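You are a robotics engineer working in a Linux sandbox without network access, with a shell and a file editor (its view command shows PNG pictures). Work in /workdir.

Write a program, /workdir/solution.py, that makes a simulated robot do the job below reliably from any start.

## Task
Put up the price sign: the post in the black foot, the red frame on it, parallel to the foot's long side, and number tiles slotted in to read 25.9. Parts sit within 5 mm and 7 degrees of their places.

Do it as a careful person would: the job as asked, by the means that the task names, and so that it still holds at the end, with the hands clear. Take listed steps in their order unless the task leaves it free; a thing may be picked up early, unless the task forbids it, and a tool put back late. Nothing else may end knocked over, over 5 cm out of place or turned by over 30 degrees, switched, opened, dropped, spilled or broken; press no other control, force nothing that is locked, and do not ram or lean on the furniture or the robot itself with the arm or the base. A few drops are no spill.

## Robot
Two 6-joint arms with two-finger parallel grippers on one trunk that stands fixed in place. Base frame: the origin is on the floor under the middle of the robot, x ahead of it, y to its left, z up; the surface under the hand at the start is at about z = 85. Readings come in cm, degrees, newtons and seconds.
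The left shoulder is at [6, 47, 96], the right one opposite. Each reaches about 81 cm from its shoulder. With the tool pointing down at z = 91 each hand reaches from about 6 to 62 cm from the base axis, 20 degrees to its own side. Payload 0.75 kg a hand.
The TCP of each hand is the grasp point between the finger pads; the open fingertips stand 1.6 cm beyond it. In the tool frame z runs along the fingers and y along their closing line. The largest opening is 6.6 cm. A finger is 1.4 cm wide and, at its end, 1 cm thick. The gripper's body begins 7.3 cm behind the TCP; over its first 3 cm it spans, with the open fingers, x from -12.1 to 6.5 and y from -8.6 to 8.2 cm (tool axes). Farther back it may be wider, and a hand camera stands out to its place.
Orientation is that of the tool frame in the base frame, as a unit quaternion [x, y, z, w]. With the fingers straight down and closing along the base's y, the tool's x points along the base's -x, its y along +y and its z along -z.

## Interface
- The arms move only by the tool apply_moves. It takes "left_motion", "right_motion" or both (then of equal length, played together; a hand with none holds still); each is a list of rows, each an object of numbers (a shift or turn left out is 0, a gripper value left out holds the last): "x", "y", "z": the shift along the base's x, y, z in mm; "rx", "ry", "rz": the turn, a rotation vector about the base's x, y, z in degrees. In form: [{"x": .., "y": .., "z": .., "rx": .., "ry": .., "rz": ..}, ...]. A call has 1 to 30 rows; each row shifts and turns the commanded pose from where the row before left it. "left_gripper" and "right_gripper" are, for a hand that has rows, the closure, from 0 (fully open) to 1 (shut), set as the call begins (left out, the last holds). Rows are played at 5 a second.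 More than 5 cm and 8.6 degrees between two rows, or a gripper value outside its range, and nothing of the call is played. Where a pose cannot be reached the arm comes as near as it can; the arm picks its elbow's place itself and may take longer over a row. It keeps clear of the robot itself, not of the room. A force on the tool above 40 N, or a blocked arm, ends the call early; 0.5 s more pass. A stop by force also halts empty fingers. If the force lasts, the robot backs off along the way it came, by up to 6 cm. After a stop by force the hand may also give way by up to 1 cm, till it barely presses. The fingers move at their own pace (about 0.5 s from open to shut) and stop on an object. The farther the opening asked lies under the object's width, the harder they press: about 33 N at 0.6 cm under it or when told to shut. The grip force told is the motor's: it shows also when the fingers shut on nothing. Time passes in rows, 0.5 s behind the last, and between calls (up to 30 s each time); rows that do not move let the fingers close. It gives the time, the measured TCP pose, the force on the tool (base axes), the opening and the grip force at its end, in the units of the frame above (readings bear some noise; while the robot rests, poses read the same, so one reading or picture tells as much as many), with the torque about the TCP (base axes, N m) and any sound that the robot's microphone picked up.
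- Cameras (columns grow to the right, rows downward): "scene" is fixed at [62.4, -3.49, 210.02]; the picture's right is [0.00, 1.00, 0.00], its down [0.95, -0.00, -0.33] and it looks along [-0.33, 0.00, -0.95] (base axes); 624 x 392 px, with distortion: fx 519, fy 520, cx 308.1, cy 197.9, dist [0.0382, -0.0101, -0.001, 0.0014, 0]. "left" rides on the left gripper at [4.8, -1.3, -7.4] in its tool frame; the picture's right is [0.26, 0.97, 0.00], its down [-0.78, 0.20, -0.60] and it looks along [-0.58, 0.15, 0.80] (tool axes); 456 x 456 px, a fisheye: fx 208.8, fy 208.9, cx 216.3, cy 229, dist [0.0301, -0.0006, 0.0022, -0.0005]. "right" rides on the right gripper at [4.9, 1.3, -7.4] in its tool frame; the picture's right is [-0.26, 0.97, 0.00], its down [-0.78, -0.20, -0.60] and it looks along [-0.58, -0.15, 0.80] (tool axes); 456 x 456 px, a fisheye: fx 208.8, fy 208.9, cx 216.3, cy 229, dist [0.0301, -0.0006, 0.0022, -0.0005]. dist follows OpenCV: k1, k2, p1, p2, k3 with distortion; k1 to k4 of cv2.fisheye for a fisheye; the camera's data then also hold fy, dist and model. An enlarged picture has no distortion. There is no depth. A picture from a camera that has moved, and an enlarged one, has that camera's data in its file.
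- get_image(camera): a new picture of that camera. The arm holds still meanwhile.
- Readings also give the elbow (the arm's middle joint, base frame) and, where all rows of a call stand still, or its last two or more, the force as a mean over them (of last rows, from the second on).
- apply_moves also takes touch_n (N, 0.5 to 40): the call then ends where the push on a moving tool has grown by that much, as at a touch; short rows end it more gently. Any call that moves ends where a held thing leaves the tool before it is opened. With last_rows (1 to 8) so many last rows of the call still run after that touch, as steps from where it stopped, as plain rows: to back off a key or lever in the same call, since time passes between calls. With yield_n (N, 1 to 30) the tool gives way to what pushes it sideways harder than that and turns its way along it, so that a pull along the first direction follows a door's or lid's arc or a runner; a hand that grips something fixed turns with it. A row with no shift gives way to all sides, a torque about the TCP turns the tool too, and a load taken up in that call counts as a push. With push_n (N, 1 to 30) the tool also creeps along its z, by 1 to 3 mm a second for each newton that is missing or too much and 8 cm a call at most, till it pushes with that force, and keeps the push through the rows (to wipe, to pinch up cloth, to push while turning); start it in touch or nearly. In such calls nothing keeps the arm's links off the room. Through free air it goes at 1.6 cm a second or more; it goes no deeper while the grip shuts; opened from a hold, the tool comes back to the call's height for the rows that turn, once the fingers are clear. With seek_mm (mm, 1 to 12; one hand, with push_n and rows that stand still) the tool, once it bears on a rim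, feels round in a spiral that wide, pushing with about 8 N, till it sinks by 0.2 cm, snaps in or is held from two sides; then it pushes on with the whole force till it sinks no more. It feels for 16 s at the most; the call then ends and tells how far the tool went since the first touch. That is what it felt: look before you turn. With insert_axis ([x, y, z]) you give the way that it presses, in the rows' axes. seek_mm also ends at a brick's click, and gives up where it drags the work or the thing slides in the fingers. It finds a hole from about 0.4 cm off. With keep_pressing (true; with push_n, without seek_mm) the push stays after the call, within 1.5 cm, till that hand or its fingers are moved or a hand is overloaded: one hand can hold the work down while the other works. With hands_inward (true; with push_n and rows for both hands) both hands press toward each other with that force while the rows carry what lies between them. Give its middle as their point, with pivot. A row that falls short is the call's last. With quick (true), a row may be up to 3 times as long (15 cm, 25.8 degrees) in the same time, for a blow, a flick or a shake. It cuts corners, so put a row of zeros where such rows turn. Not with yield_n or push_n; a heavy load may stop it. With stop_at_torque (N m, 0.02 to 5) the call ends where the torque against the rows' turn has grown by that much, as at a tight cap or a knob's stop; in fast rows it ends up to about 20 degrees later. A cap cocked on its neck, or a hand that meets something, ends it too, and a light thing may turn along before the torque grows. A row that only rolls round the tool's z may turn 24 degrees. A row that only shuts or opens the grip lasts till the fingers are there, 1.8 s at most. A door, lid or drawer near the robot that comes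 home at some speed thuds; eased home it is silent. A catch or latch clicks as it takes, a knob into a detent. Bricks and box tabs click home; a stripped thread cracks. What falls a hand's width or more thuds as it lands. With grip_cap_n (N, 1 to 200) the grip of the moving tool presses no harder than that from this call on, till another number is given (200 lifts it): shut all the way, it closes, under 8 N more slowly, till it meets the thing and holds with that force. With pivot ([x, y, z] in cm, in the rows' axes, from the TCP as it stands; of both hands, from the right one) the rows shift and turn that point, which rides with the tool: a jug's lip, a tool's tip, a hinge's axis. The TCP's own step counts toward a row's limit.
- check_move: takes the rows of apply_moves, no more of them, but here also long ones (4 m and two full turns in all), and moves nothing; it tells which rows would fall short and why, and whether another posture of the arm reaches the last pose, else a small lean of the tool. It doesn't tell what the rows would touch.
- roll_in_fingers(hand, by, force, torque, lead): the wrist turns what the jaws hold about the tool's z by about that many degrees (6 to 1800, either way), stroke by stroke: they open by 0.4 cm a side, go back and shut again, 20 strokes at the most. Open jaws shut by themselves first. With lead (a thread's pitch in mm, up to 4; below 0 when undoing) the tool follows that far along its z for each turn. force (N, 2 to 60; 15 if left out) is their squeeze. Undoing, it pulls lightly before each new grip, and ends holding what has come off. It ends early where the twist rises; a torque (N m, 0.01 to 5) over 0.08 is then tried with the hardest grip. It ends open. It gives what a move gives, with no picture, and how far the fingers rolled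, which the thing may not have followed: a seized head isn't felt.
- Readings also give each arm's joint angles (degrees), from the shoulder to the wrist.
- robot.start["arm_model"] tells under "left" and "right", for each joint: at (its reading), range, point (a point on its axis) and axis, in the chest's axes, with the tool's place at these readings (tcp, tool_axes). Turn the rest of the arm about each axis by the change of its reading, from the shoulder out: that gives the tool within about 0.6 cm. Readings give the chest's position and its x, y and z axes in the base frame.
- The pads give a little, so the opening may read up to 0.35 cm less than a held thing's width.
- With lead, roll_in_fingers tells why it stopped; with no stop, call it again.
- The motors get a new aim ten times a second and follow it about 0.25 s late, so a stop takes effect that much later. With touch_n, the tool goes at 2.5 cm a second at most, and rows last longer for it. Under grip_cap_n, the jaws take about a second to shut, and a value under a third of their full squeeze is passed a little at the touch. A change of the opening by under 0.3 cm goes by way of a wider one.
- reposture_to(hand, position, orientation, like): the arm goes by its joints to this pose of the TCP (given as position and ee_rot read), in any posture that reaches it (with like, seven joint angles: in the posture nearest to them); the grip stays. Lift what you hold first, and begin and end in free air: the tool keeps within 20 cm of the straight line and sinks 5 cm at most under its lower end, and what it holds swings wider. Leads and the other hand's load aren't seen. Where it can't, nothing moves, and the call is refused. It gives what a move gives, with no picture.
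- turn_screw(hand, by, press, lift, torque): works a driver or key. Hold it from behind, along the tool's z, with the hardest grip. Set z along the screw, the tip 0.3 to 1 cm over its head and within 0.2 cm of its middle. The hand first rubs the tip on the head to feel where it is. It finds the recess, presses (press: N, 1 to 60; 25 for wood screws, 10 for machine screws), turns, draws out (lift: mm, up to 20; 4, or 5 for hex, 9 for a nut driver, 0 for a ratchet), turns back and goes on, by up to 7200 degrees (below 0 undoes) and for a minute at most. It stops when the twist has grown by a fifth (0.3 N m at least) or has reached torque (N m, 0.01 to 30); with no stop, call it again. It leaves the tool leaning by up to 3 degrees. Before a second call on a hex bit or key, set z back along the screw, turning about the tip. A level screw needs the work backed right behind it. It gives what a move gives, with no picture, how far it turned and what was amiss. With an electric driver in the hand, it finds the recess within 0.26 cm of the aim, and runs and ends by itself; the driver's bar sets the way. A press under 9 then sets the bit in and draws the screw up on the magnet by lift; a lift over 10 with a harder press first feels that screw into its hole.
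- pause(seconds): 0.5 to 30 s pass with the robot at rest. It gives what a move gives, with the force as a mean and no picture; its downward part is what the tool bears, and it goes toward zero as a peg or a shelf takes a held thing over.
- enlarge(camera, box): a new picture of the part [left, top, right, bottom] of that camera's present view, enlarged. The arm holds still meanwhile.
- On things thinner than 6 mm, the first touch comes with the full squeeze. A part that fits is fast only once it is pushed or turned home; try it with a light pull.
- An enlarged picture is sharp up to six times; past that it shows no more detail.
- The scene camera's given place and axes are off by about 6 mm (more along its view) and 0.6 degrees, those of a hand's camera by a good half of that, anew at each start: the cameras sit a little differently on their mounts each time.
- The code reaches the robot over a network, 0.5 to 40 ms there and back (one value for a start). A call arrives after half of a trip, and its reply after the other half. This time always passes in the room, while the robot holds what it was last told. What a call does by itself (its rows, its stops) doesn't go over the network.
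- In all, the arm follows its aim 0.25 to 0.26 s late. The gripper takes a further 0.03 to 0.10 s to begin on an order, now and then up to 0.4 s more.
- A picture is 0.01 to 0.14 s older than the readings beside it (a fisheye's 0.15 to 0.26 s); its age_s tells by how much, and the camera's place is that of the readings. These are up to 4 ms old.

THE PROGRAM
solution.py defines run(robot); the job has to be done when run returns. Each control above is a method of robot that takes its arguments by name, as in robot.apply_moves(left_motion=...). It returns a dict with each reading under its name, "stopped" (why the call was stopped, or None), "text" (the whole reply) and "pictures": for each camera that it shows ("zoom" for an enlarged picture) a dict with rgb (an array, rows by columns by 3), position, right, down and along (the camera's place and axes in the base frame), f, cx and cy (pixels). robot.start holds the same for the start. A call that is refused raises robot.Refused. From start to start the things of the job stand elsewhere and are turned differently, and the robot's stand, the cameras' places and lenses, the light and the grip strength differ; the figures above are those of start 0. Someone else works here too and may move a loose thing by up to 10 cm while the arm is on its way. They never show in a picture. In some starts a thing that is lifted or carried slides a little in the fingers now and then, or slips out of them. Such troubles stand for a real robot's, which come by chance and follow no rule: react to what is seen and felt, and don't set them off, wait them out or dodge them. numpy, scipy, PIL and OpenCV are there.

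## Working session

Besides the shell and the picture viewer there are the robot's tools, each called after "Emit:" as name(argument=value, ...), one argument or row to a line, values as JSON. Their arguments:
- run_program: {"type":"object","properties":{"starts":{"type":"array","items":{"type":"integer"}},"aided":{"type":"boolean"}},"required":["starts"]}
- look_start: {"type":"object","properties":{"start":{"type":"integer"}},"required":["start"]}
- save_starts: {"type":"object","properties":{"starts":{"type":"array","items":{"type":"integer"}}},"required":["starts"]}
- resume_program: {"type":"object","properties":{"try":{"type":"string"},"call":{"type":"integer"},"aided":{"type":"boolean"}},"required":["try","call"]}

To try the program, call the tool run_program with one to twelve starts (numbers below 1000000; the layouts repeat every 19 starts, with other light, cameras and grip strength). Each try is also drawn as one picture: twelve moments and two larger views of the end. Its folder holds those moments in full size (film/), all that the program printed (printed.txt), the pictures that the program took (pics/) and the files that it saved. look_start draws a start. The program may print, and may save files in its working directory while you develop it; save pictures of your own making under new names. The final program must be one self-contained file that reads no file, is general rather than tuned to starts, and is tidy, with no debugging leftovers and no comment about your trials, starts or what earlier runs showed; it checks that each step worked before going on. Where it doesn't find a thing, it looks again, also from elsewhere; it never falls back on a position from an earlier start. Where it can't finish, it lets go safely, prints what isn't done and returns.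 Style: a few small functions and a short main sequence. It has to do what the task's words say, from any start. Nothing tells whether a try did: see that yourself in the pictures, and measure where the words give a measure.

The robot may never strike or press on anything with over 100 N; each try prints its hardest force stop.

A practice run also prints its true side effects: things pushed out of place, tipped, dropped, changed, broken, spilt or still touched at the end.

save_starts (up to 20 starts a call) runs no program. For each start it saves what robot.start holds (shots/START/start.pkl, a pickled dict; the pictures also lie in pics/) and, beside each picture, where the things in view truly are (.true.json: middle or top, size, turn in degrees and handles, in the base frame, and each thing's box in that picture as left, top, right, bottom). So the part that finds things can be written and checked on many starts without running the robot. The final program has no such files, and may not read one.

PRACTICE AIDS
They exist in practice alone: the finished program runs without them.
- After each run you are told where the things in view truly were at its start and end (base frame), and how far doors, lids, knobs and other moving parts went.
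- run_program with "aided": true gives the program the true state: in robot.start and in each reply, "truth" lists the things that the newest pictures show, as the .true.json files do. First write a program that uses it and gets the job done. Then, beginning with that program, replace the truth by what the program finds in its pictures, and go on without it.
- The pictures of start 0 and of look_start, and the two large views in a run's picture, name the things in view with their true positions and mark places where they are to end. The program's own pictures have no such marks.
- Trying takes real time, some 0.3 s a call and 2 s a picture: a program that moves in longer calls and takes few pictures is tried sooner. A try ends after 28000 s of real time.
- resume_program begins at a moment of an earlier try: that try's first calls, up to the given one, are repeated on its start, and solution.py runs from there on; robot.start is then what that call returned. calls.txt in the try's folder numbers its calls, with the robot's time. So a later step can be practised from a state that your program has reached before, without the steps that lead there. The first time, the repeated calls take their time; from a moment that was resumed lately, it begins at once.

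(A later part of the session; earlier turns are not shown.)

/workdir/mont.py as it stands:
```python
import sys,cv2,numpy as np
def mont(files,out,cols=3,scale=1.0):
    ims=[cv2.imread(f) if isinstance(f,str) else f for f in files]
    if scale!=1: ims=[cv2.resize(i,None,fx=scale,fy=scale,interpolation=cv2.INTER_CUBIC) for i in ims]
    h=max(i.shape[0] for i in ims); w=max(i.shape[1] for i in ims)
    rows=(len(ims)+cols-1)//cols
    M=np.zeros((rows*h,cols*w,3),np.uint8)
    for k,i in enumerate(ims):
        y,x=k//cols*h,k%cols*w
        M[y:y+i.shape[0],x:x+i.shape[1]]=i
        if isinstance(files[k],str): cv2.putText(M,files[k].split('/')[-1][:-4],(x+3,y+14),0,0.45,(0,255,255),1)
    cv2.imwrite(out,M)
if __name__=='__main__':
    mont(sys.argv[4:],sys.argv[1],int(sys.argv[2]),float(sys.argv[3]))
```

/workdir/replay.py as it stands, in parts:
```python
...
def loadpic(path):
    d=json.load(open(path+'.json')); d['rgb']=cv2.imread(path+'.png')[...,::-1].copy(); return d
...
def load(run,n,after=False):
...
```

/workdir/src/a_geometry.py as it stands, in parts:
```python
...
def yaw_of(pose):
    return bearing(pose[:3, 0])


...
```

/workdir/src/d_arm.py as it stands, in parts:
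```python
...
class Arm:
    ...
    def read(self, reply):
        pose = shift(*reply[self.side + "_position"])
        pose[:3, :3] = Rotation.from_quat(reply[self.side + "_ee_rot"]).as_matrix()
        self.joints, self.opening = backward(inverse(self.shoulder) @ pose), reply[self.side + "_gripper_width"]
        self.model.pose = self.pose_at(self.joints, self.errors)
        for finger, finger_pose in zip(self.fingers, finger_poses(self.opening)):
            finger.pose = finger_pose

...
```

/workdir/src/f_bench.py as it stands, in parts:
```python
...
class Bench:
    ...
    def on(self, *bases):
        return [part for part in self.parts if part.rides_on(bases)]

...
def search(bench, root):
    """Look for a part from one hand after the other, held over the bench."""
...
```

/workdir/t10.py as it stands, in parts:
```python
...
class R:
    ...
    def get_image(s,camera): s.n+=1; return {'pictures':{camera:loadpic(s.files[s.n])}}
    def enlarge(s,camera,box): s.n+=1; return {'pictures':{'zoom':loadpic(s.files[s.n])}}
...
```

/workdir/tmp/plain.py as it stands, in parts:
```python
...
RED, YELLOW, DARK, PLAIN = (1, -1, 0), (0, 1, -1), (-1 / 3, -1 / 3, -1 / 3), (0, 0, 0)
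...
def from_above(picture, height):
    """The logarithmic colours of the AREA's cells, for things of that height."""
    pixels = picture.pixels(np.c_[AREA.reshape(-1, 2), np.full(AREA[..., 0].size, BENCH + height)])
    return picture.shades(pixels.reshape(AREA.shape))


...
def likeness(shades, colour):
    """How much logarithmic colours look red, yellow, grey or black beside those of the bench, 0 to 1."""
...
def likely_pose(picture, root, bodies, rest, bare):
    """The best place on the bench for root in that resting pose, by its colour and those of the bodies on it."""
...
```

View /workdir/tmp/m126.jpg

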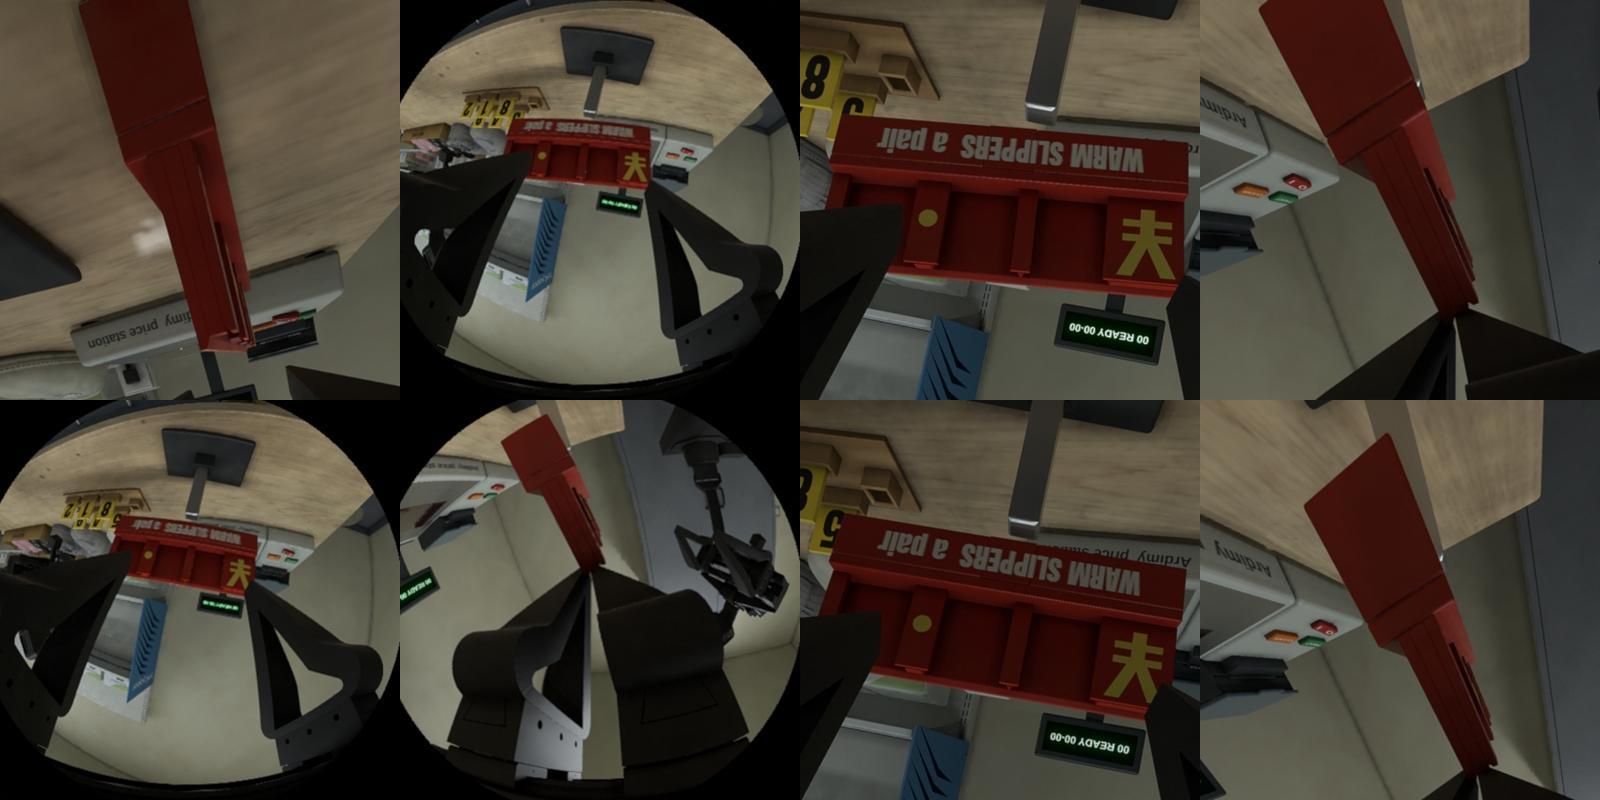

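```bash
cd /workdir && cp solution.py tmp/solution_hooks_keep.py && cat > solution.py <<'E'
def run(robot):
    s = robot.start
    for k in ('left_position','right_position','right_gripper_width','right_grip_force','right_force','right_ee_rot'): print(k, s.get(k))
    r = robot.get_image(camera='right')
    r = robot.get_image(camera='left')
    r = robot.get_image(camera='scene')
    print([t for t in r.get('truth', []) if 'frame' in t['name'] or 'post' in t['name']])
    robot.enlarge(camera='scene', box=[220,150,380,260])
    for i in range(3):
        r = robot.apply_moves(right_motion=[{'z': 5.0}]*3)
        print(r['text'][:700])
        r = robot.get_image(camera='right')
        print([t for t in r.get('truth', []) if 'frame' in t['name']])
    robot.get_image(camera='left')
E
```

```text
(no output)
```

Emit:
resume_program(
  try="038_start126",
  call=122,
  aided=true,
)

```text
start 126: the program ran to its end; ended at 284 s after 11 calls; force stops 0; side effects: sign frame is still touched; sign frame does not stay where it was left; picture: runs/039_start126/film.png
truly, at the start (base frame, cm): sign foot middle [41.6, -8.3, 86.9], turned -101.0 degrees; sign post middle [54.0, -26.1, 91.1], turned -96.0 degrees; price frame middle [45.9, 6.0, 88.8], turned -179.0 degrees; number two tile middle [49.5, -43.8, 88.9], turned -96.0 degrees; number five tile middle [56.3, -32.0, 88.9], turned -96.0 degrees; number nine tile middle [55.1, -44.3, 88.9], turned -96.0 degrees; number eight tile middle [50.7, -31.4, 88.9], turned -96.0 degrees; number one tile middle [50.1, -37.6, 88.9], turned -96.0 degrees; tile holder middle [53.1, -35.9, 86.2], turned -96.0 degrees; number four tile middle [55.7, -38.1, 88.9], turned -96.0 degrees; power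 switch middle [62.7, 10.5, 90.0], turned to 10.0 degrees (shut -10.0, open 10.0); left bench drawer middle [52.2, -31.2, 69.1], slid to 0.0 (shut 0.0, open 38.0); right-foot cream plush mule middle [77.0, -27.6, 88.8], turned -87.0 degrees; clear key middle [67.5, 8.0, 89.9], slid to -0.0 (shut 0.0, open 0.3); print key middle [67.5, 13.0, 89.9], slid to -0.0 (shut 0.0, open 0.3); left-foot cream plush mule middle [77.0, -39.9, 88.7], turned -93.0 degrees
truly, at the end (base frame, cm): sign foot middle [41.6, -8.3, 86.9], turned -101.0 degrees; sign post middle [41.6, -8.3, 91.7], turned -11.0 degrees; price frame middle [41.9, -7.6, 101.0], turned -107.0 degrees; number two tile middle [49.5, -43.8, 88.9], turned -95.0 degrees; number five tile middle [56.2, -32.0, 88.9], turned -96.0 degrees; number nine tile middle [55.0, -44.3, 88.9], turned -95.0 degrees; number eight tile middle [50.7, -31.4, 88.9], turned -96.0 degrees; number one tile middle [50.1, -37.6, 88.9], turned -96.0 degrees; tile holder middle [53.0, -35.9, 86.2], turned -96.0 degrees; number four tile middle [55.6, -38.1, 88.9], turned -96.0 degrees; power switch middle [62.7, 10.5, 90.0], turned to 10.0 degrees (shut -10.0, open 10.0); clear key middle [67.5, 8.0, 89.9], slid to -0.0 (shut 0.0, open 0.3); right-foot cream plush mule middle [77.0, -27.6, 88.8], turned -87.0 degrees; left bench drawer middle [52.2, -31.2, 69.1], slid to 0.0 (shut 0.0, open 38.0); print key middle [67.5, 13.0, 89.9], slid to -0.0 (shut 0.0, open 0.3); price station middle [76.5, 1.5, 95.7], turned -90.0 degrees
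truly, parts that move: power switch turns from -10 (shut) to 10 (open) degrees: 10 at the start, 10 to 10 on the way, 10 at the end; left bench drawer slides from 0 (shut) to 380 (open) mm: 0 at the start, 0 to 0 on the way, 0 at the end; clear key slides from 0 (shut) to 3 (open) mm: -0 at the start, -0 to -0 on the way, -0 at the end; print key slides from 0 (shut) to 3 (open) mm: -0 at the start, -0 to -0 on the way, -0 at the end; printer lid turns from 0 (shut) to 105 (open) degrees: -0 at the start, -0 to -0 on the way, -0 at the end
tion: [29.52, -5.03, 109.1]
left_ee_rot: [0.172, 0.882, -0.076, 0.433]
left_force: [-0.5, 0.7, 0.0]
left_moment: [0.03, -0.04, -0.03]
left_gripper_width: 6.6
left_grip_force: 0.1
left_joint angles: [79.2, 23.0, 0.0, 66.8, -47.4, 65.5, 67.9]
left_elbow: [9.3, 29.94, 121.31]
right_position: [40.37, -17.33, 103.51]
right_ee_rot: [-0.47, 0.596, 0.434, 0.485]
right_force: [2.9, -0.8, -5.5]
right_moment: [0.1, -0.08, -0.03]
right_gripper_width: 2.01
right_grip_force: 0.0
right_joint angles: [18.3, 6.1, 0.0, 122.2, 101.0, 62.6, -125.3]
right_elbow: [14.84, -44.4, 125.32]
right joints allow a turn about the tool's z of: [300.0, -50.0]
chest position: [0.02, -0.01, 96.0]
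chest axes:
[{'name': 'price frame', 'centre': [41.7, -8.5, 101.3], 'size': [17.6, 2.4, 7.7], 'yaw': -107.0, 'tilt': 16, 'foot_top_z': [95.2, 107.5]}]
t: 282.7
left_position: [29.52, -5.03, 109.1]
left_ee_rot: [0.172, 0.882, -0.076, 0.433]
left_force: [0.2, 1.1, 0.4]
left_moment: [0.03, 0.03, -0.02]
left_gripper_width: 6.6
left_grip_force: 0.0
left_joint angles: [79.2, 23.0, 0.0, 66.8, -47.4, 65.5, 67.9]
left_elbow: [9.3, 29.94, 121.31]
right_position: [40.34, -17.32, 104.81]
right_ee_rot: [-0.47, 0.597, 0.436, 0.482]
right_force: [0.9, -1.2, -5.3]
right_moment: [0.11, -0.06, 0.05]
right_gripper_width: 2.01
right_grip_force: 0.0
right_joint angles: [18.3, 4.6, 0.0, 121.2, 99.5, 62.2, -122.1]
right_elbow: [14.07, -44.45, 125.48]
right joints allow a turn about the tool's z of: [290.0, -50.0]
chest position: [0.02, -0.01, 96.0]
chest axes: [
[{'name': 'price frame', 'centre': [41.7, -8.4, 101.2], 'size': [17.6, 2.4, 7.7], 'yaw': -107.0, 'tilt': 7, 'foot_top_z': [96.3, 106.0]}]
t: 283.8
left_position: [29.52, -5.03, 109.1]
left_ee_rot: [0.172, 0.882, -0.076, 0.433]
left_force: [1.2, 0.3, 0.2]
left_moment: [0.05, 0.03, 0.0]
left_gripper_width: 6.6
left_grip_force: 0.1
left_joint angles: [79.2, 23.0, 0.0, 66.8, -47.4, 65.5, 67.9]
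left_elbow: [9.3, 29.94, 121.31]
right_position: [40.32, -17.23, 106.26]
right_ee_rot: [-0.47, 0.597, 0.436, 0.482]
right_force: [0.7, -0.3, -5.3]
right_moment: [0.08, -0.1, 0.09]
right_gripper_width: 2.01
right_grip_force: 0.0
right_joint angles: [18.4, 2.9, 0.0, 120.0, 98.0, 61.6, -118.9]
right_elbow: [12.86, -44.98, 125.61]
right joints allow a turn about the tool's z of: [290.0, -50.0]
chest position: [0.02, -0.01, 96.0]
chest axes: [[1.
[{'name': 'price frame', 'centre': [41.9, -7.6, 101.0], 'size': [17.6, 2.4, 7.7], 'yaw': -107.0, 'tilt': 4, 'foot_top_z': [96.6, 105.4]}]
```

```bash
cd /workdir && ls runs/039_start126/pics && python mont.py tmp/m.jpg 3 1 $(ls runs/039_start126/pics/*.png | tail -8)
```

```text
155_right.json
155_right.png
156_left.json
156_left.png
157_scene.json
157_scene.png
158_zoom.json
158_zoom.png
160_right.json
160_right.png
162_right.json
162_right.png
164_right.json
164_right.png
165_left.json
165_left.png
```

View /workdir/tmp/m.jpg

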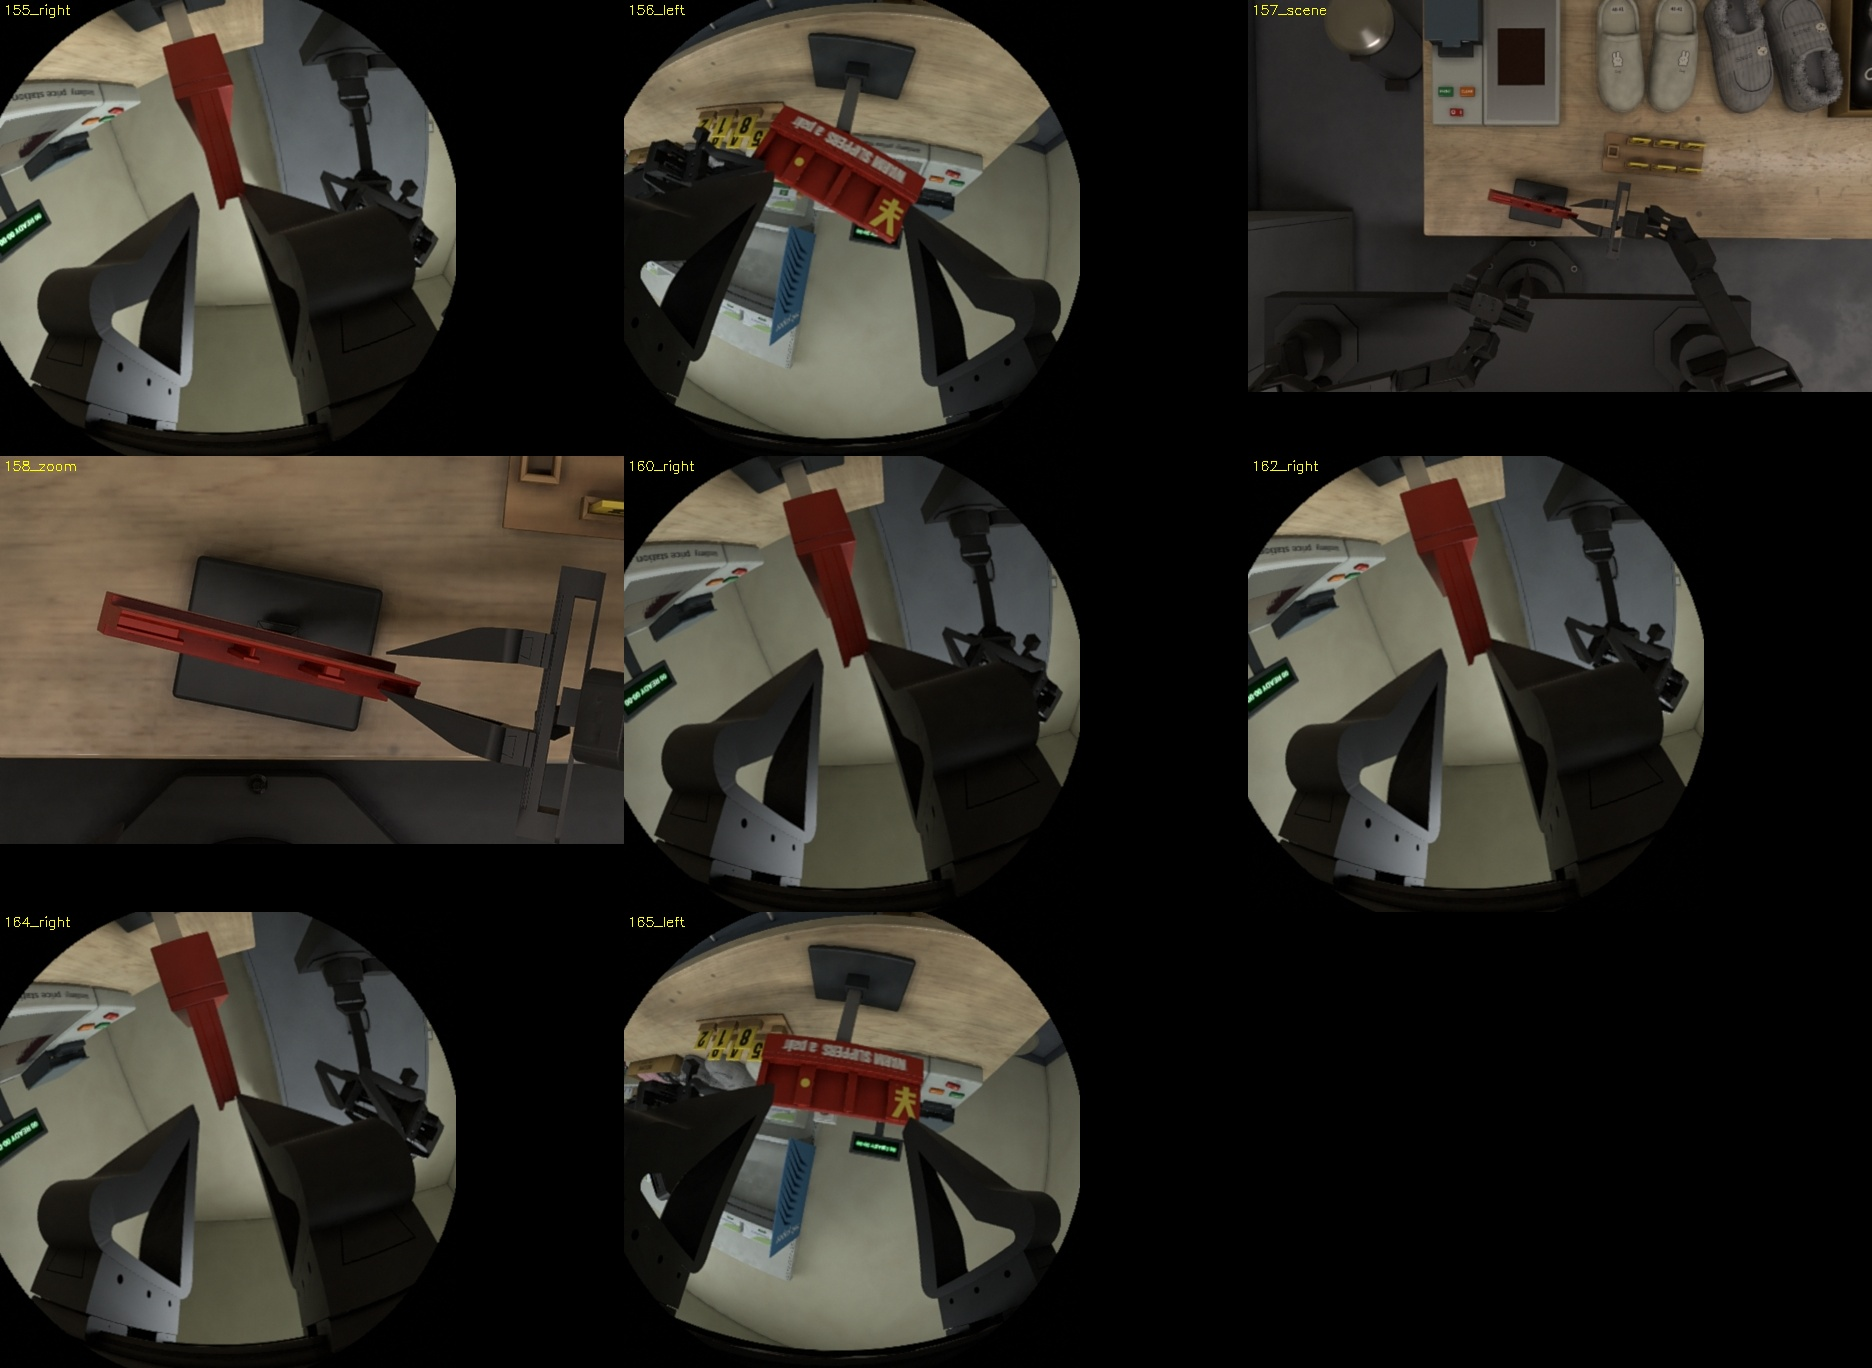

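```bash
cd /workdir && cp tmp/solution_hooks_keep.py solution.py && python - <<'E'
import glob,re,numpy as np
for f in sorted(glob.glob('runs/*/log.txt')):
    g=None;seen=False
    for l in open(f):
        if 'GRASP' in l: g=l.strip().split('GRASP')[1]; seen=False
        if ' load ' in l and 'grip' in l and not seen:
            m=re.search(r'grip \[([^\]]*)\]',l)
            v=np.array(re.findall(r'-?\d+\.\d+',m.group(1)),float)
            if np.hypot(v[0],v[2])>0.55 or abs(v[4])>3.5:
                print(f[5:-8],g,v,'%.2f'%np.hypot(v[0],v[2]),l[m.end():].strip()[:32]); seen=True
        if 'left the tool' in l and 'TROUBLE' in l: print(f[5:-8],g,'LEFT',l.split('stopped')[2][:20])
E
```

```text
015_start0  tile right [0.60 0.00 5.70] heading -180 tilt 40 effort 0.36 [ 0.37  0.02  0.2  -0.14 -3.95  0.07] 0.42 true-est [ 0.82 -0.47  5.11] yaw
024_start2  post right [0.00 0.00 9.60] heading 90 tilt 35 strain 0.00 [ 0.51 -0.01 -0.74  0.73 -3.77 -0.22] 0.90 true-est [ 0.16 -0.06 -0.18] yaw
024_start2  tile right [0.60 0.00 5.70] heading -180 tilt 40 strain 0.00 [ -0.71  -0.     0.08   0.47 -10.46  -0.08] 0.71 true-est [ 1.43  0.10 -0.44] yaw
026_start3  tile right x -0.6 heading 0 tilt 40 strain 0.13 [ 0.54  0.01  0.26 -0.13  0.06  0.18] 0.60 64/76/79/61 72/89/99/88 true-est
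026_start7  frame right x 3.7 heading -180 tilt 50 strain 0.00 [ 0.03 -0.01  0.2   0.82  6.52  0.4 ] 0.20 91/64/96/41 47/75/99/80 true-est
026_start7  tile right x 0.6 heading -180 tilt 40 strain 0.00 [ 0.21  0.    0.66 -0.29 -2.65  0.27] 0.69 93/91/91/76 94/80/88/85 true-est
027_start13  frame left x 8.2 heading 0 tilt 0 strain 0.12 LEFT  in row 8 (left hand
027_start27  post right x 0.0 heading 90 tilt 50 strain 0.00 [ 0.71 -0.01  0.75  0.25 -0.72  0.03] 1.03 85/100/95/100 98/84/91/77 true-e
027_start27  frame left x 3.7 heading 0 tilt 30 strain 0.94 LEFT  in row 8 (left hand
030_start12  tile right x 0.6 heading -180 tilt 40 strain 0.00 [ 0.35 -0.01  0.46 -0.72  0.36 -0.23] 0.58 92/81/96/76 94/91/99/100 true-es
030_start13  tile right x 0.6 heading -180 tilt 40 strain 0.00 [ 0.37  0.01  0.72 -0.98 -3.23  0.12] 0.81 90/90/95/91 97/89/100/97 true-es
030_start21  frame left x -7.1 heading 0 tilt 30 strain 0.34 [-0.01 -0.01  0.24  0.08  3.89 -0.1 ] 0.24 97/97/100/100 79/75/100/97 true-
030_start21  tile right x 0.6 heading -180 tilt 50 strain 0.00 [ 0.55 -0.01  0.39  0.04  1.85 -0.72] 0.67 89/70/75/75 94/85/100/92 true-es
030_start24  tile right x 0.6 heading -180 tilt 30 strain 0.00 [ 0.48  0.01  1.16 -0.07 -4.05 -0.09] 1.26 90/81/93/82 91/62/96/86 true-est
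030_start27  frame left x 3.7 heading 0 tilt 30 strain 0.96 [ 0.17 -0.02 -0.13  0.39 -5.36 -0.07] 0.21 96/100/92/100 74/100/99/91 true-
030_start27  tile right x 0.6 heading -180 tilt 50 strain 0.00 [ 0.63 -0.01  0.84 -0.46  3.    0.15] 1.05 92/78/100/73 79/86/94/99 true-es
031_start100  tile right x 0.6 heading -180 tilt 50 strain 0.07 LEFT  in row 11 (right ha
031_start101  frame left x -7.1 heading -180 tilt 0 strain 0.00 LEFT  in row 1 (left hand
031_start101  tile right x 0.6 heading -180 tilt 25 strain 0.00 [ 0.2   0.    0.66 -0.13  0.92  0.04] 0.69 83/73/57/81 94/45/98/27 true-est
031_start103  post right x 0.0 heading 90 tilt 45 strain 0.00 [ 0.15 -0.    0.01  0.07  4.73 -0.06] 0.15 100/82/45/63 73/18/47/29 true-es
031_start103  frame left x -7.1 heading -180 tilt 10 strain 0.69 [ 0.26  0.01  0.05  0.09 -4.46  0.39] 0.26 92/82/85/78 77/74/99/69 true-est
032_start10  frame left x -3.3 heading 53 tilt 90 lies strain 0.18 [-0.33  0.03 -0.78  2.51  0.27 -1.22] 0.85 98/30/80/0 74/76/100/69 true-est
034_start4  frame left x 3.3 heading -87 tilt 90 lies strain 0.00 [-0.11  0.03  0.55  2.02 -1.26  0.86] 0.56 95/30/90/0 80/94/87/95 true-est 
035_start13  post right x 0.0 heading 180 tilt 40  strain 0.00 [ 0.35  0.01 -0.   -0.03 -4.66  0.37] 0.35 96/95/100/94 86/85/96/94 true-es
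035_start7  foot right x 0.0 heading -90 tilt 20  strain 0.00 LEFT  in row 25 (right ha
036_start3  tile right x -0.6 heading 0 tilt 40  strain 0.17 [ 0.62 -0.   -0.19  0.8  -2.23 -0.85] 0.65 67/87/88/92 27/45/22/51 true-est
036_start5  tile right x 0.6 heading 180 tilt 50  strain 0.04 [ 1.07 -0.02  1.02  0.56  0.71 -0.56] 1.48 91/97/62/97 95/70/100/100 true-e
037_start114  tile right x 0.6 heading 180 tilt 50  strain 0.02 [ 0.32 -0.    0.47 -0.87  0.66 -0.26] 0.57 74/74/85/85 88/82/99/91 true-est
038_start117  frame right x -1.1 heading 0 tilt 45  strain 0.16 [ 0.87 -0.02  0.72 -0.66  1.47  1.42] 1.13 89/67/99/73 91/85/100/91 true-es
038_start117  tile right x -0.6 heading 0 tilt 30  strain 0.25 [ 0.48  0.01  0.9  -0.53  0.93  0.17] 1.02 92/88/94/85 96/84/100/88 true-es
038_start118  frame left x -1.1 heading 0 tilt 50  strain 0.00 LEFT  in row 17 (left han
038_start118  tile right x 0.6 heading 180 tilt 50  strain 0.22 [ 0.94  0.02  0.58 -0.06 -3.86  0.05] 1.10 96/91/4/85 75/83/99/91 true-est 
038_start118  tile right x 0.6 heading 180 tilt 40  strain 0.00 [ 0.11 -0.    0.64 -0.91  1.09  0.  ] 0.65 89/79/94/77 93/74/98/84 true-est
038_start122  post right x 0.0 heading 90 tilt 45  strain 0.00 [ 0.56  0.01  0.25 -0.22 -3.78  0.17] 0.61 90/100/56/100 89/82/91/88 true-e
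038_start122  frame left x 3.7 heading 0 tilt 30  strain 0.94 [-0.16 -0.01 -0.79 -0.35 -2.19 -0.21] 0.81 96/55/58/88 83/68/99/74 true-est
038_start126  frame right x 8.2 heading 180 tilt 70  strain 0.48 [ 1.69  0.    0.47  0.86  7.09 -1.08] 1.75 85/100/96/0 61/33/42/20 true-est
038_start126  frame right x 8.2 heading 180 tilt 70  strain 0.48 LEFT  in row 8 (right han
038_start127  tile right x 0.6 heading 180 tilt 40  strain 0.00 [ 0.29  0.    0.54  0.06 -1.38  0.61] 0.61 87/78/98/83 87/77/100/96 true-es
```

```bash
cd /workdir && python - <<'E'
import pickle,glob
for n in ('017','018','019','020'):
    d=pickle.load(open(f'runs/038_start126/s{n}.pkl','rb'))
    print(n,d[0],[ (r.get('right_gripper_width'), r.get('right_grip_force')) for r,_ in d[2]])
E
sed -n 1,60p runs/038_start121/log.txt | cut -c1-220
```

```text
017 look_at_load [(0.16, 22.1), (None, None), (None, None), (None, None), (None, None)]
018 look_at_load [(0.15, 22.1), (None, None), (None, None), (None, None), (None, None)]
019 look_at_load [(0.15, 21.7), (None, None), (None, None), (None, None), (None, None)]
020 find [(None, None)]
[4 8s] s001 find foot scene [30.68  5.24 87.08] x [-0.89  0.45  0.00] z [0.00 0.00 1.00] 100 [31.6, 3.8, 86.9] -27.0 0
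[5 8s] s002 find frame scene [43.61 -1.00 90.58] x [-0.20 -0.98  0.00] z [0.00 0.00 1.00] 99 [44.6, -1.8, 88.8] -102.0 0
[6 8s] s003 find holder scene [ 38.11 -26.24  86.36] x [-0.11 -0.99  0.00] z [0.00 0.00 1.00] 96 [38.7, -27.3, 86.2] -97.0 0
[8 18s]   see left aside 0 tilt 30 dist 17 strain 0.00
[10 18s] s004 mount left [ 4.68 -1.24 -7.37] ['0.99', '0.92', '0.93']
[13 19s] s005 look left foot [ 0.87 -0.12 -0.49  0.54 -0.25  2.48] 78/90
[16 31s]   see right aside 1 tilt 30 dist 16 strain 0.00
[18 31s] s006 mount right [ 4.17  1.00 -7.02] ['1.00', '0.92', '0.88']
[21 32s] s007 look right foot [-1.61  2.68 -0.07  0.96 -3.25 -1.95] 100/97
[24 44s]   see left aside 0 tilt 35 dist 16 strain 0.28
[27 45s] s008 look left frame [ 0.29  0.66 -0.47  0.13  0.52 -0.13] 85/100
[30 57s]   see right aside 1 tilt 35 dist 16 strain 0.00
[33 58s] s009 look right holder [ 0.30  0.15 -0.13  0.60  0.14  0.30] 76/92
[34 64s] PLAN 0 [('foot', [0.0, -4.0], 26)] 3s
[34 64s] GRASP foot left x 0.0 heading 90 tilt 30  strain 0.00
[39 76s] s010 look left foot [ 0.52 -0.45 -0.28 -1.57  0.25 -0.41] 96/100
[43 82s] s011 look left foot [ 0.55 -0.45 -0.15 -1.50 -0.18 -0.31] 69/100
[45 89s]   held 2.79 [-0.09  0.00  0.06  0.00  0.18  0.00]
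[53 109s] s012 find foot scene [30.45  1.28 87.08] x [-1.00  0.03  0.00] z [0.00 0.00 1.00] 100 [31.3, -0.1, 86.9] -2.0 0
[55 109s] s013 find frame scene [43.60 -1.00 90.58] x [-0.20 -0.98  0.00] z [0.00 0.00 1.00] 99 [44.6, -1.8, 88.8] -102.0 0
[56 109s] s014 find holder scene [ 38.69 -20.57  86.36] x [-0.09 -1.00  0.00] z [0.00 0.00 1.00] 69 [38.7, -27.3, 86.2] -97.0 0
[56 109s] PLAN 0 [] 0s
[56 109s] GRASP post right x 0.0 heading 90 tilt 30  strain 0.00
[61 125s] s015 look right holder [-0.07 -0.84  0.26 -0.12 -0.11 -0.06] 52/12
[64 132s] TROUBLE the holder is not where it was
[64 132s] s016 look right holder [-0.07 -0.84  0.26 -0.12 -0.11 -0.06] 28
[71 143s] s017 find foot scene [30.45  1.28 87.08] x [-1.00  0.03  0.00] z [0.00 0.00 1.00] 100 [31.3, -0.1, 86.9] -2.0 0
[73 143s] s018 find frame scene [43.60 -1.00 90.58] x [-0.20 -0.98  0.00] z [0.00 0.00 1.00] 99 [44.6, -1.8, 88.8] -102.0 0
[74 143s] s019 find holder scene [ 38.70 -20.13  86.36] x [-0.10 -1.00  0.00] z [0.00 0.00 1.00] 53 [38.7, -27.3, 86.2] -97.0 0
[74 143s] PLAN 0 [] 0s
[74 143s] GRASP post right x 0.0 heading 180 tilt 30  strain 0.00
[78 160s] TROUBLE the holder is not where it was
[78 160s] s020 look right holder [0.00 0.00 0.00 0.00 0.00 0.00] 11
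[85 170s] s021 find foot scene [30.45  1.28 87.08] x [-1.00  0.03  0.00] z [0.00 0.00 1.00] 100 [31.3, -0.1, 86.9] -2.0 0
[87 170s] s022 find frame scene [43.60 -1.00 90.58] x [-0.20 -0.98  0.00] z [0.00 0.00 1.00] 99 [44.6, -1.8, 88.8] -102.0 0
[88 170s] s023 find holder scene [ 38.70 -20.13  86.36] x [-0.10 -1.00  0.00] z [0.00 0.00 1.00] 54 [38.7, -27.3, 86.2] -97.0 0
[92 185s] s024 find holder left [ 37.26 -37.38  86.36] x [-0.05 -1.00  0.00] z [0.00 0.00 1.00] 49 [38.7, -27.3, 86.2] -97.0 0
[93 191s] PLAN 0 [] 0s
[93 191s] GRASP post right x 0.0 heading 0 tilt 30  strain 0.16
[98 201s] TROUBLE the holder is not where it was
[98 201s] s025 look right holder [0.00 0.00 0.00 0.00 0.00 0.00] 28
[105 213s] s026 find foot scene [30.45  1.28 87.08] x [-1.00  0.03  0.00] z [0.00 0.00 1.00] 100 [31.3, -0.1, 86.9] -2.0 0
[107 213s] s027 find frame scene [43.60 -1.00 90.58] x [-0.20 -0.98  0.00] z [0.00 0.00 1.00] 99 [44.6, -1.8, 88.8] -102.0 0
[108 213s] s028 find holder scene [ 37.26 -37.38  86.36] x [-0.05 -1.00  0.00] z [0.00 0.00 1.00] 0 [38.7, -27.3, 86.2] -97.0 0
[112 225s] s029 find holder left [ 36.89 -37.13  86.36] x [-0.09 -1.00  0.00] z [0.00 0.00 1.00] 55 [38.7, -27.3, 86.2] -97.0 0
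[113 231s] PLAN 0 [] 0s
[113 231s] GRASP post right x 0.0 heading 180 tilt 30  strain 0.00
[118 238s] s030 look right holder [ 0.50  0.19 -0.24  0.09 -0.46 -0.89] 51/43
[122 245s] s031 look right holder [-0.53  0.16 -0.18 -1.73  0.34 -0.30] 51/49
[122 245s] TROUBLE the holder has moved
[129 255s] s032 find foot scene [30.45  1.28 87.08] x [-1.00  0.03  0.00] z [0.00 0.00 1.00] 100 [31.3, -0.1, 86.9] -2.0 0
[131 255s] s033 find frame scene [43.60 -1.00 90.58] x [-0.20 -0.98  0.00] z [0.00 0.00 1.00] 99 [44.6, -1.8, 88.8] -102.0 0
[132 255s] s034 find holder scene [ 36.89 -37.13  86.36] x [-0.09 -1.00  0.00] z [0.00 0.00 1.00] 0 [38.7, -27.3, 86.2] -97.0 0
[136 268s] s035 find holder left [ 36.89 -37.13  86.36] x [-0.09 -1.00  0.00] z [0.00 0.00 1.00] 48 [38.7, -27.3, 86.2] -97.0 0
[141 281s] s036 find holder right [ 38.14 -26.11  86.36] x [-0.11 -0.99  0.00] z [0.00 0.00 1.00] 85 [38.7, -27.3, 86.2] -97.0 0
[142 289s] PLAN 0 [] 0s
[142 289s] GRASP post right x 0.0 heading 90 tilt 30  strain 0.00
[147 295s] s037 look right holder [ 0.12  0.50  0.07  0.64 -0.35  0.16] 86/64
[151 302s] s038 look right holder [ 0.20  0.47  0.18  0.44 -0.24 -0.09] 86/92
[153 310s]   held 1.47 [ 0.04  0.00  0.07  0.00 -0.13  0.00]
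```

```bash
cd /workdir && cat replay.py t23.py; ls runs/038_start121/pics | grep png | tr '\n' ' ' | cut -c1-900
```

```text
"""python replay.py RUN N [N...] : re-run saved looks with the present sources; overlay in tmp/a.jpg (after=as the run left it)"""
import sys,os,glob,json
os.chdir('/workdir/tmp')
exec(''.join(open(f).read() for f in sorted(glob.glob('/workdir/src/[a-y]_*.py')))+open('/workdir/hooks.py').read())
os.chdir('/workdir'); _log=sys.stdout
def loadpic(path):
    d=json.load(open(path+'.json')); d['rgb']=cv2.imread(path+'.png')[...,::-1].copy(); return d
def overlay(pic,bodies,hiding=(),scale=1.4,gamma=0.7):
    im=(255*(pic.rgb[...,::-1]/255.)**gamma).astype(np.uint8)
    im=cv2.resize(im,None,fx=scale,fy=scale,interpolation=cv2.INTER_CUBIC)
    e=Edges(pic,list(bodies),hiding); found,st=nearest_peaks(e.evidence(0.6),np.zeros(len(e.owner)),3.0)
    for p,f,s in zip(e.start,found,st):
        cv2.circle(im,tuple(np.rint(((p+0.5)*scale-0.5)*16).astype(int)),15,(0,255,0) if abs(f)<2.5 and s>0.2 else (255,0,255),-1,cv2.LINE_AA,4)
    return im
class Fake(_Robot):
    def __init__(s,run,replies):
        s.files=sorted((f[:-4] for f in glob.glob(f'/workdir/runs/{run}/pics/*.png') if not os.path.basename(f).startswith('000_')),key=lambda f:int(os.path.basename(f).split('_')[0])); s.replies=list(replies); s.run=run; s.taken=[]
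    def __getattr__(s,name):
        def call(**k):
            pic=name in('get_image','enlarge')
            if not s.replies: raise Trouble('no more recorded replies')
            def ok(r):
                if (r[1] is not None)!=pic: return False
                if not pic: return True
                f=s.files[r[1]-1]
                if name=='get_image': return f.endswith(k['camera'])
                return f.endswith('zoom') and np.linalg.norm(np.subtract(json.load(open(f+'.json'))['position'],s.cams[k['camera']].world[:3,3]))<6
            r=next((r for r in s.replies if ok(r)),None)
            if r is None: raise Trouble('no more recorded replies')
            s.replies=[q for q in s.replies if q is not r]
            if not pic: return r[0]
            d=loadpic(s.files[r[1]-1]); s.taken.append(Picture(d,s.cams[k['camera']]))
            return {**r[0],'pictures':{'zoom' if name=='enlarge' else k['camera']:d}}
        return call
def load(run,n,after=False):
    run=os.path.basename(glob.glob(f'/workdir/runs/{run}*')[0])
    name,before,replies,aft,truth=pickle.load(open(f'/workdir/runs/{run}/s{int(n):03d}.pkl','rb'))
    robot=Fake(run,replies); args=_loads(aft if after else before,robot); _state['truth']=truth
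    arms=args[0].arms if hasattr(args[0],'arms') else [args[0]]
    robot.cams={a.side:a.camera for a in arms}
    if hasattr(args[0],'arms'): robot.cams['scene']=args[0].scene
    for k,c in robot.cams.items():
        f=f'/workdir/runs/{run}/pics/000_{k}.png'
        if os.path.exists(f): c.first.rgb=cv2.imread(f)[...,::-1].copy()
    return name,args,robot
def draw(robot,args,path='/workdir/tmp/a.jpg',pick=None,scale=1.4):
    bench=args[0]; bodies=(bench.parts+[f for a in bench.arms for f in a.fingers]) if hasattr(bench,'arms') else bench.fingers
    pics=robot.taken if pick is None else [robot.taken[i] for i in pick]
    ims=[overlay(p,bodies,bench.bodies,scale) for p in pics]
    h=max(i.shape[0] for i in ims); w=max(i.shape[1] for i in ims); ims=[np.pad(i,((0,h-i.shape[0]),(0,w-i.shape[1]),(0,0))) for i in ims]
    if len(ims)>1 and len(ims)%2: ims.append(0*ims[0])
    cv2.imwrite(path,np.vstack([np.hstack(ims[i:i+2]) for i in range(0,len(ims),2)]))
def replay(run,n):
    name,args,robot=load(run,n); _state['n']=int(n)-1; os.chdir('/workdir/tmp')
    try: globals()[name](*args)
    except Trouble as e: pass
    os.chdir('/workdir'); return robot,args
if __name__=='__main__':
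    for n in sys.argv[2:]: robot,args=replay(sys.argv[1],n)
    draw(robot,args)
exec(open('replay.py').read().split("if __name__")[0])
import re
_kb=keep_best
def keep_best(found):
    if len(found)==4: print('   scores',[round(float(f[0]),2) for f in found])
    return _kb(found)
ims=[]
for run,n in (("035_start3",17),("035_start2",17),("035_start7",23),("032_start0",20),("032_start4",26),("032_start4",30),("032_start10",39)):
    name,args,robot=load(run,n)
    bench,whole,root=args
    k=[r for r in robot.replies if r[1] is not None]
    # the whole picture is the last scene picture before the first zoom
    f=[f for f in robot.files[:k[0][1]-1] if f.endswith('scene')][-1]
    whole.rgb=loadpic(f)['rgb']
    os.chdir('tmp')
    try: find(bench,whole,root)
    except Trouble: pass
    os.chdir('..')
    im=overlay(robot.taken[-1],[root],bench.parts,1.0)
    ims.append(cv2.resize(im,(400,int(400*im.shape[0]/im.shape[1]))))
ims.append(0*ims[0]); h=max(i.shape[0] for i in ims); ims=[np.pad(i,((0,h-i.shape[0]),(0,0),(0,0))) for i in ims]
cv2.imwrite('tmp/a.jpg',np.vstack([np.hstack(ims[:4]),np.hstack(ims[4:])]))
000_left.png 000_right.png 000_scene.png 004_scene.png 005_zoom.png 006_zoom.png 007_zoom.png 011_left.png 012_zoom.png 015_left.png 016_zoom.png 022_right.png 023_zoom.png 025_right.png 026_zoom.png 033_left.png 034_zoom.png 041_right.png 042_zoom.png 049_left.png 050_zoom.png 054_left.png 055_zoom.png 068_scene.png 069_zoom.png 070_zoom.png 071_zoom.png 073_zoom.png 078_right.png 079_zoom.png 083_right.png 090_scene.png 091_zoom.png 092_zoom.png 093_zoom.png 095_zoom.png 100_right.png 107_scene.png 108_zoom.png 109_zoom.png 110_zoom.png 111_zoom.png 115_left.png 116_zoom.png 123_right.png 130_scene.png 131_zoom.png 132_zoom.png 133_zoom.png 134_zoom.png 138_left.png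 139_zoom.png 145_right.png 146_zoom.png 149_right.png 150_zoom.png 157_scene.png 158_zoom.png 159_zoom.png 160_zoom.png 161_zoom.png 165_left.png 166_zoom.png 170_right.png 171_zoom.png 177_right.png 178_zoom.png 182_right.
```

```bash
cd /workdir && cat > t28.py <<'E'
exec(open('replay.py').read().split("if __name__")[0])
name,args,robot=load('038_start121',14)
bench,whole,root=args
whole.rgb=loadpic('runs/038_start121/pics/068_scene')['rgb']
print('bare',bench.bare, 'before',root.pose[:3,3],yaw_of(root.pose))
p=likely_pose(whole,root,bench.on(root),np.eye(4),bench.bare); print(p[:3,3],yaw_of(p))
p=likely_pose(whole,root,bench.on(root),np.eye(4),None); print(p[:3,3],yaw_of(p))
lay=likeness(from_above(whole,5.6),YELLOW)
cv2.imwrite('tmp/l.png',cv2.resize((lay[::-1,::-1]*255).astype(np.uint8),None,fx=2,fy=2))
E
python t28.py; python mont.py tmp/m.jpg 2 1.3 runs/038_start121/pics/004_scene.png runs/038_start121/pics/068_scene.png runs/038_start121/pics/073_zoom.png tmp/l.png
```

```text
bare (array([ 21.20, -38.36]), array([50.00, 27.60])) before [ 38.13 -26.06  85.00] -96.58296338839241
[ 38.80 -20.00  85.00] -96.0
[ 38.80 -20.00  85.00] -96.0
```

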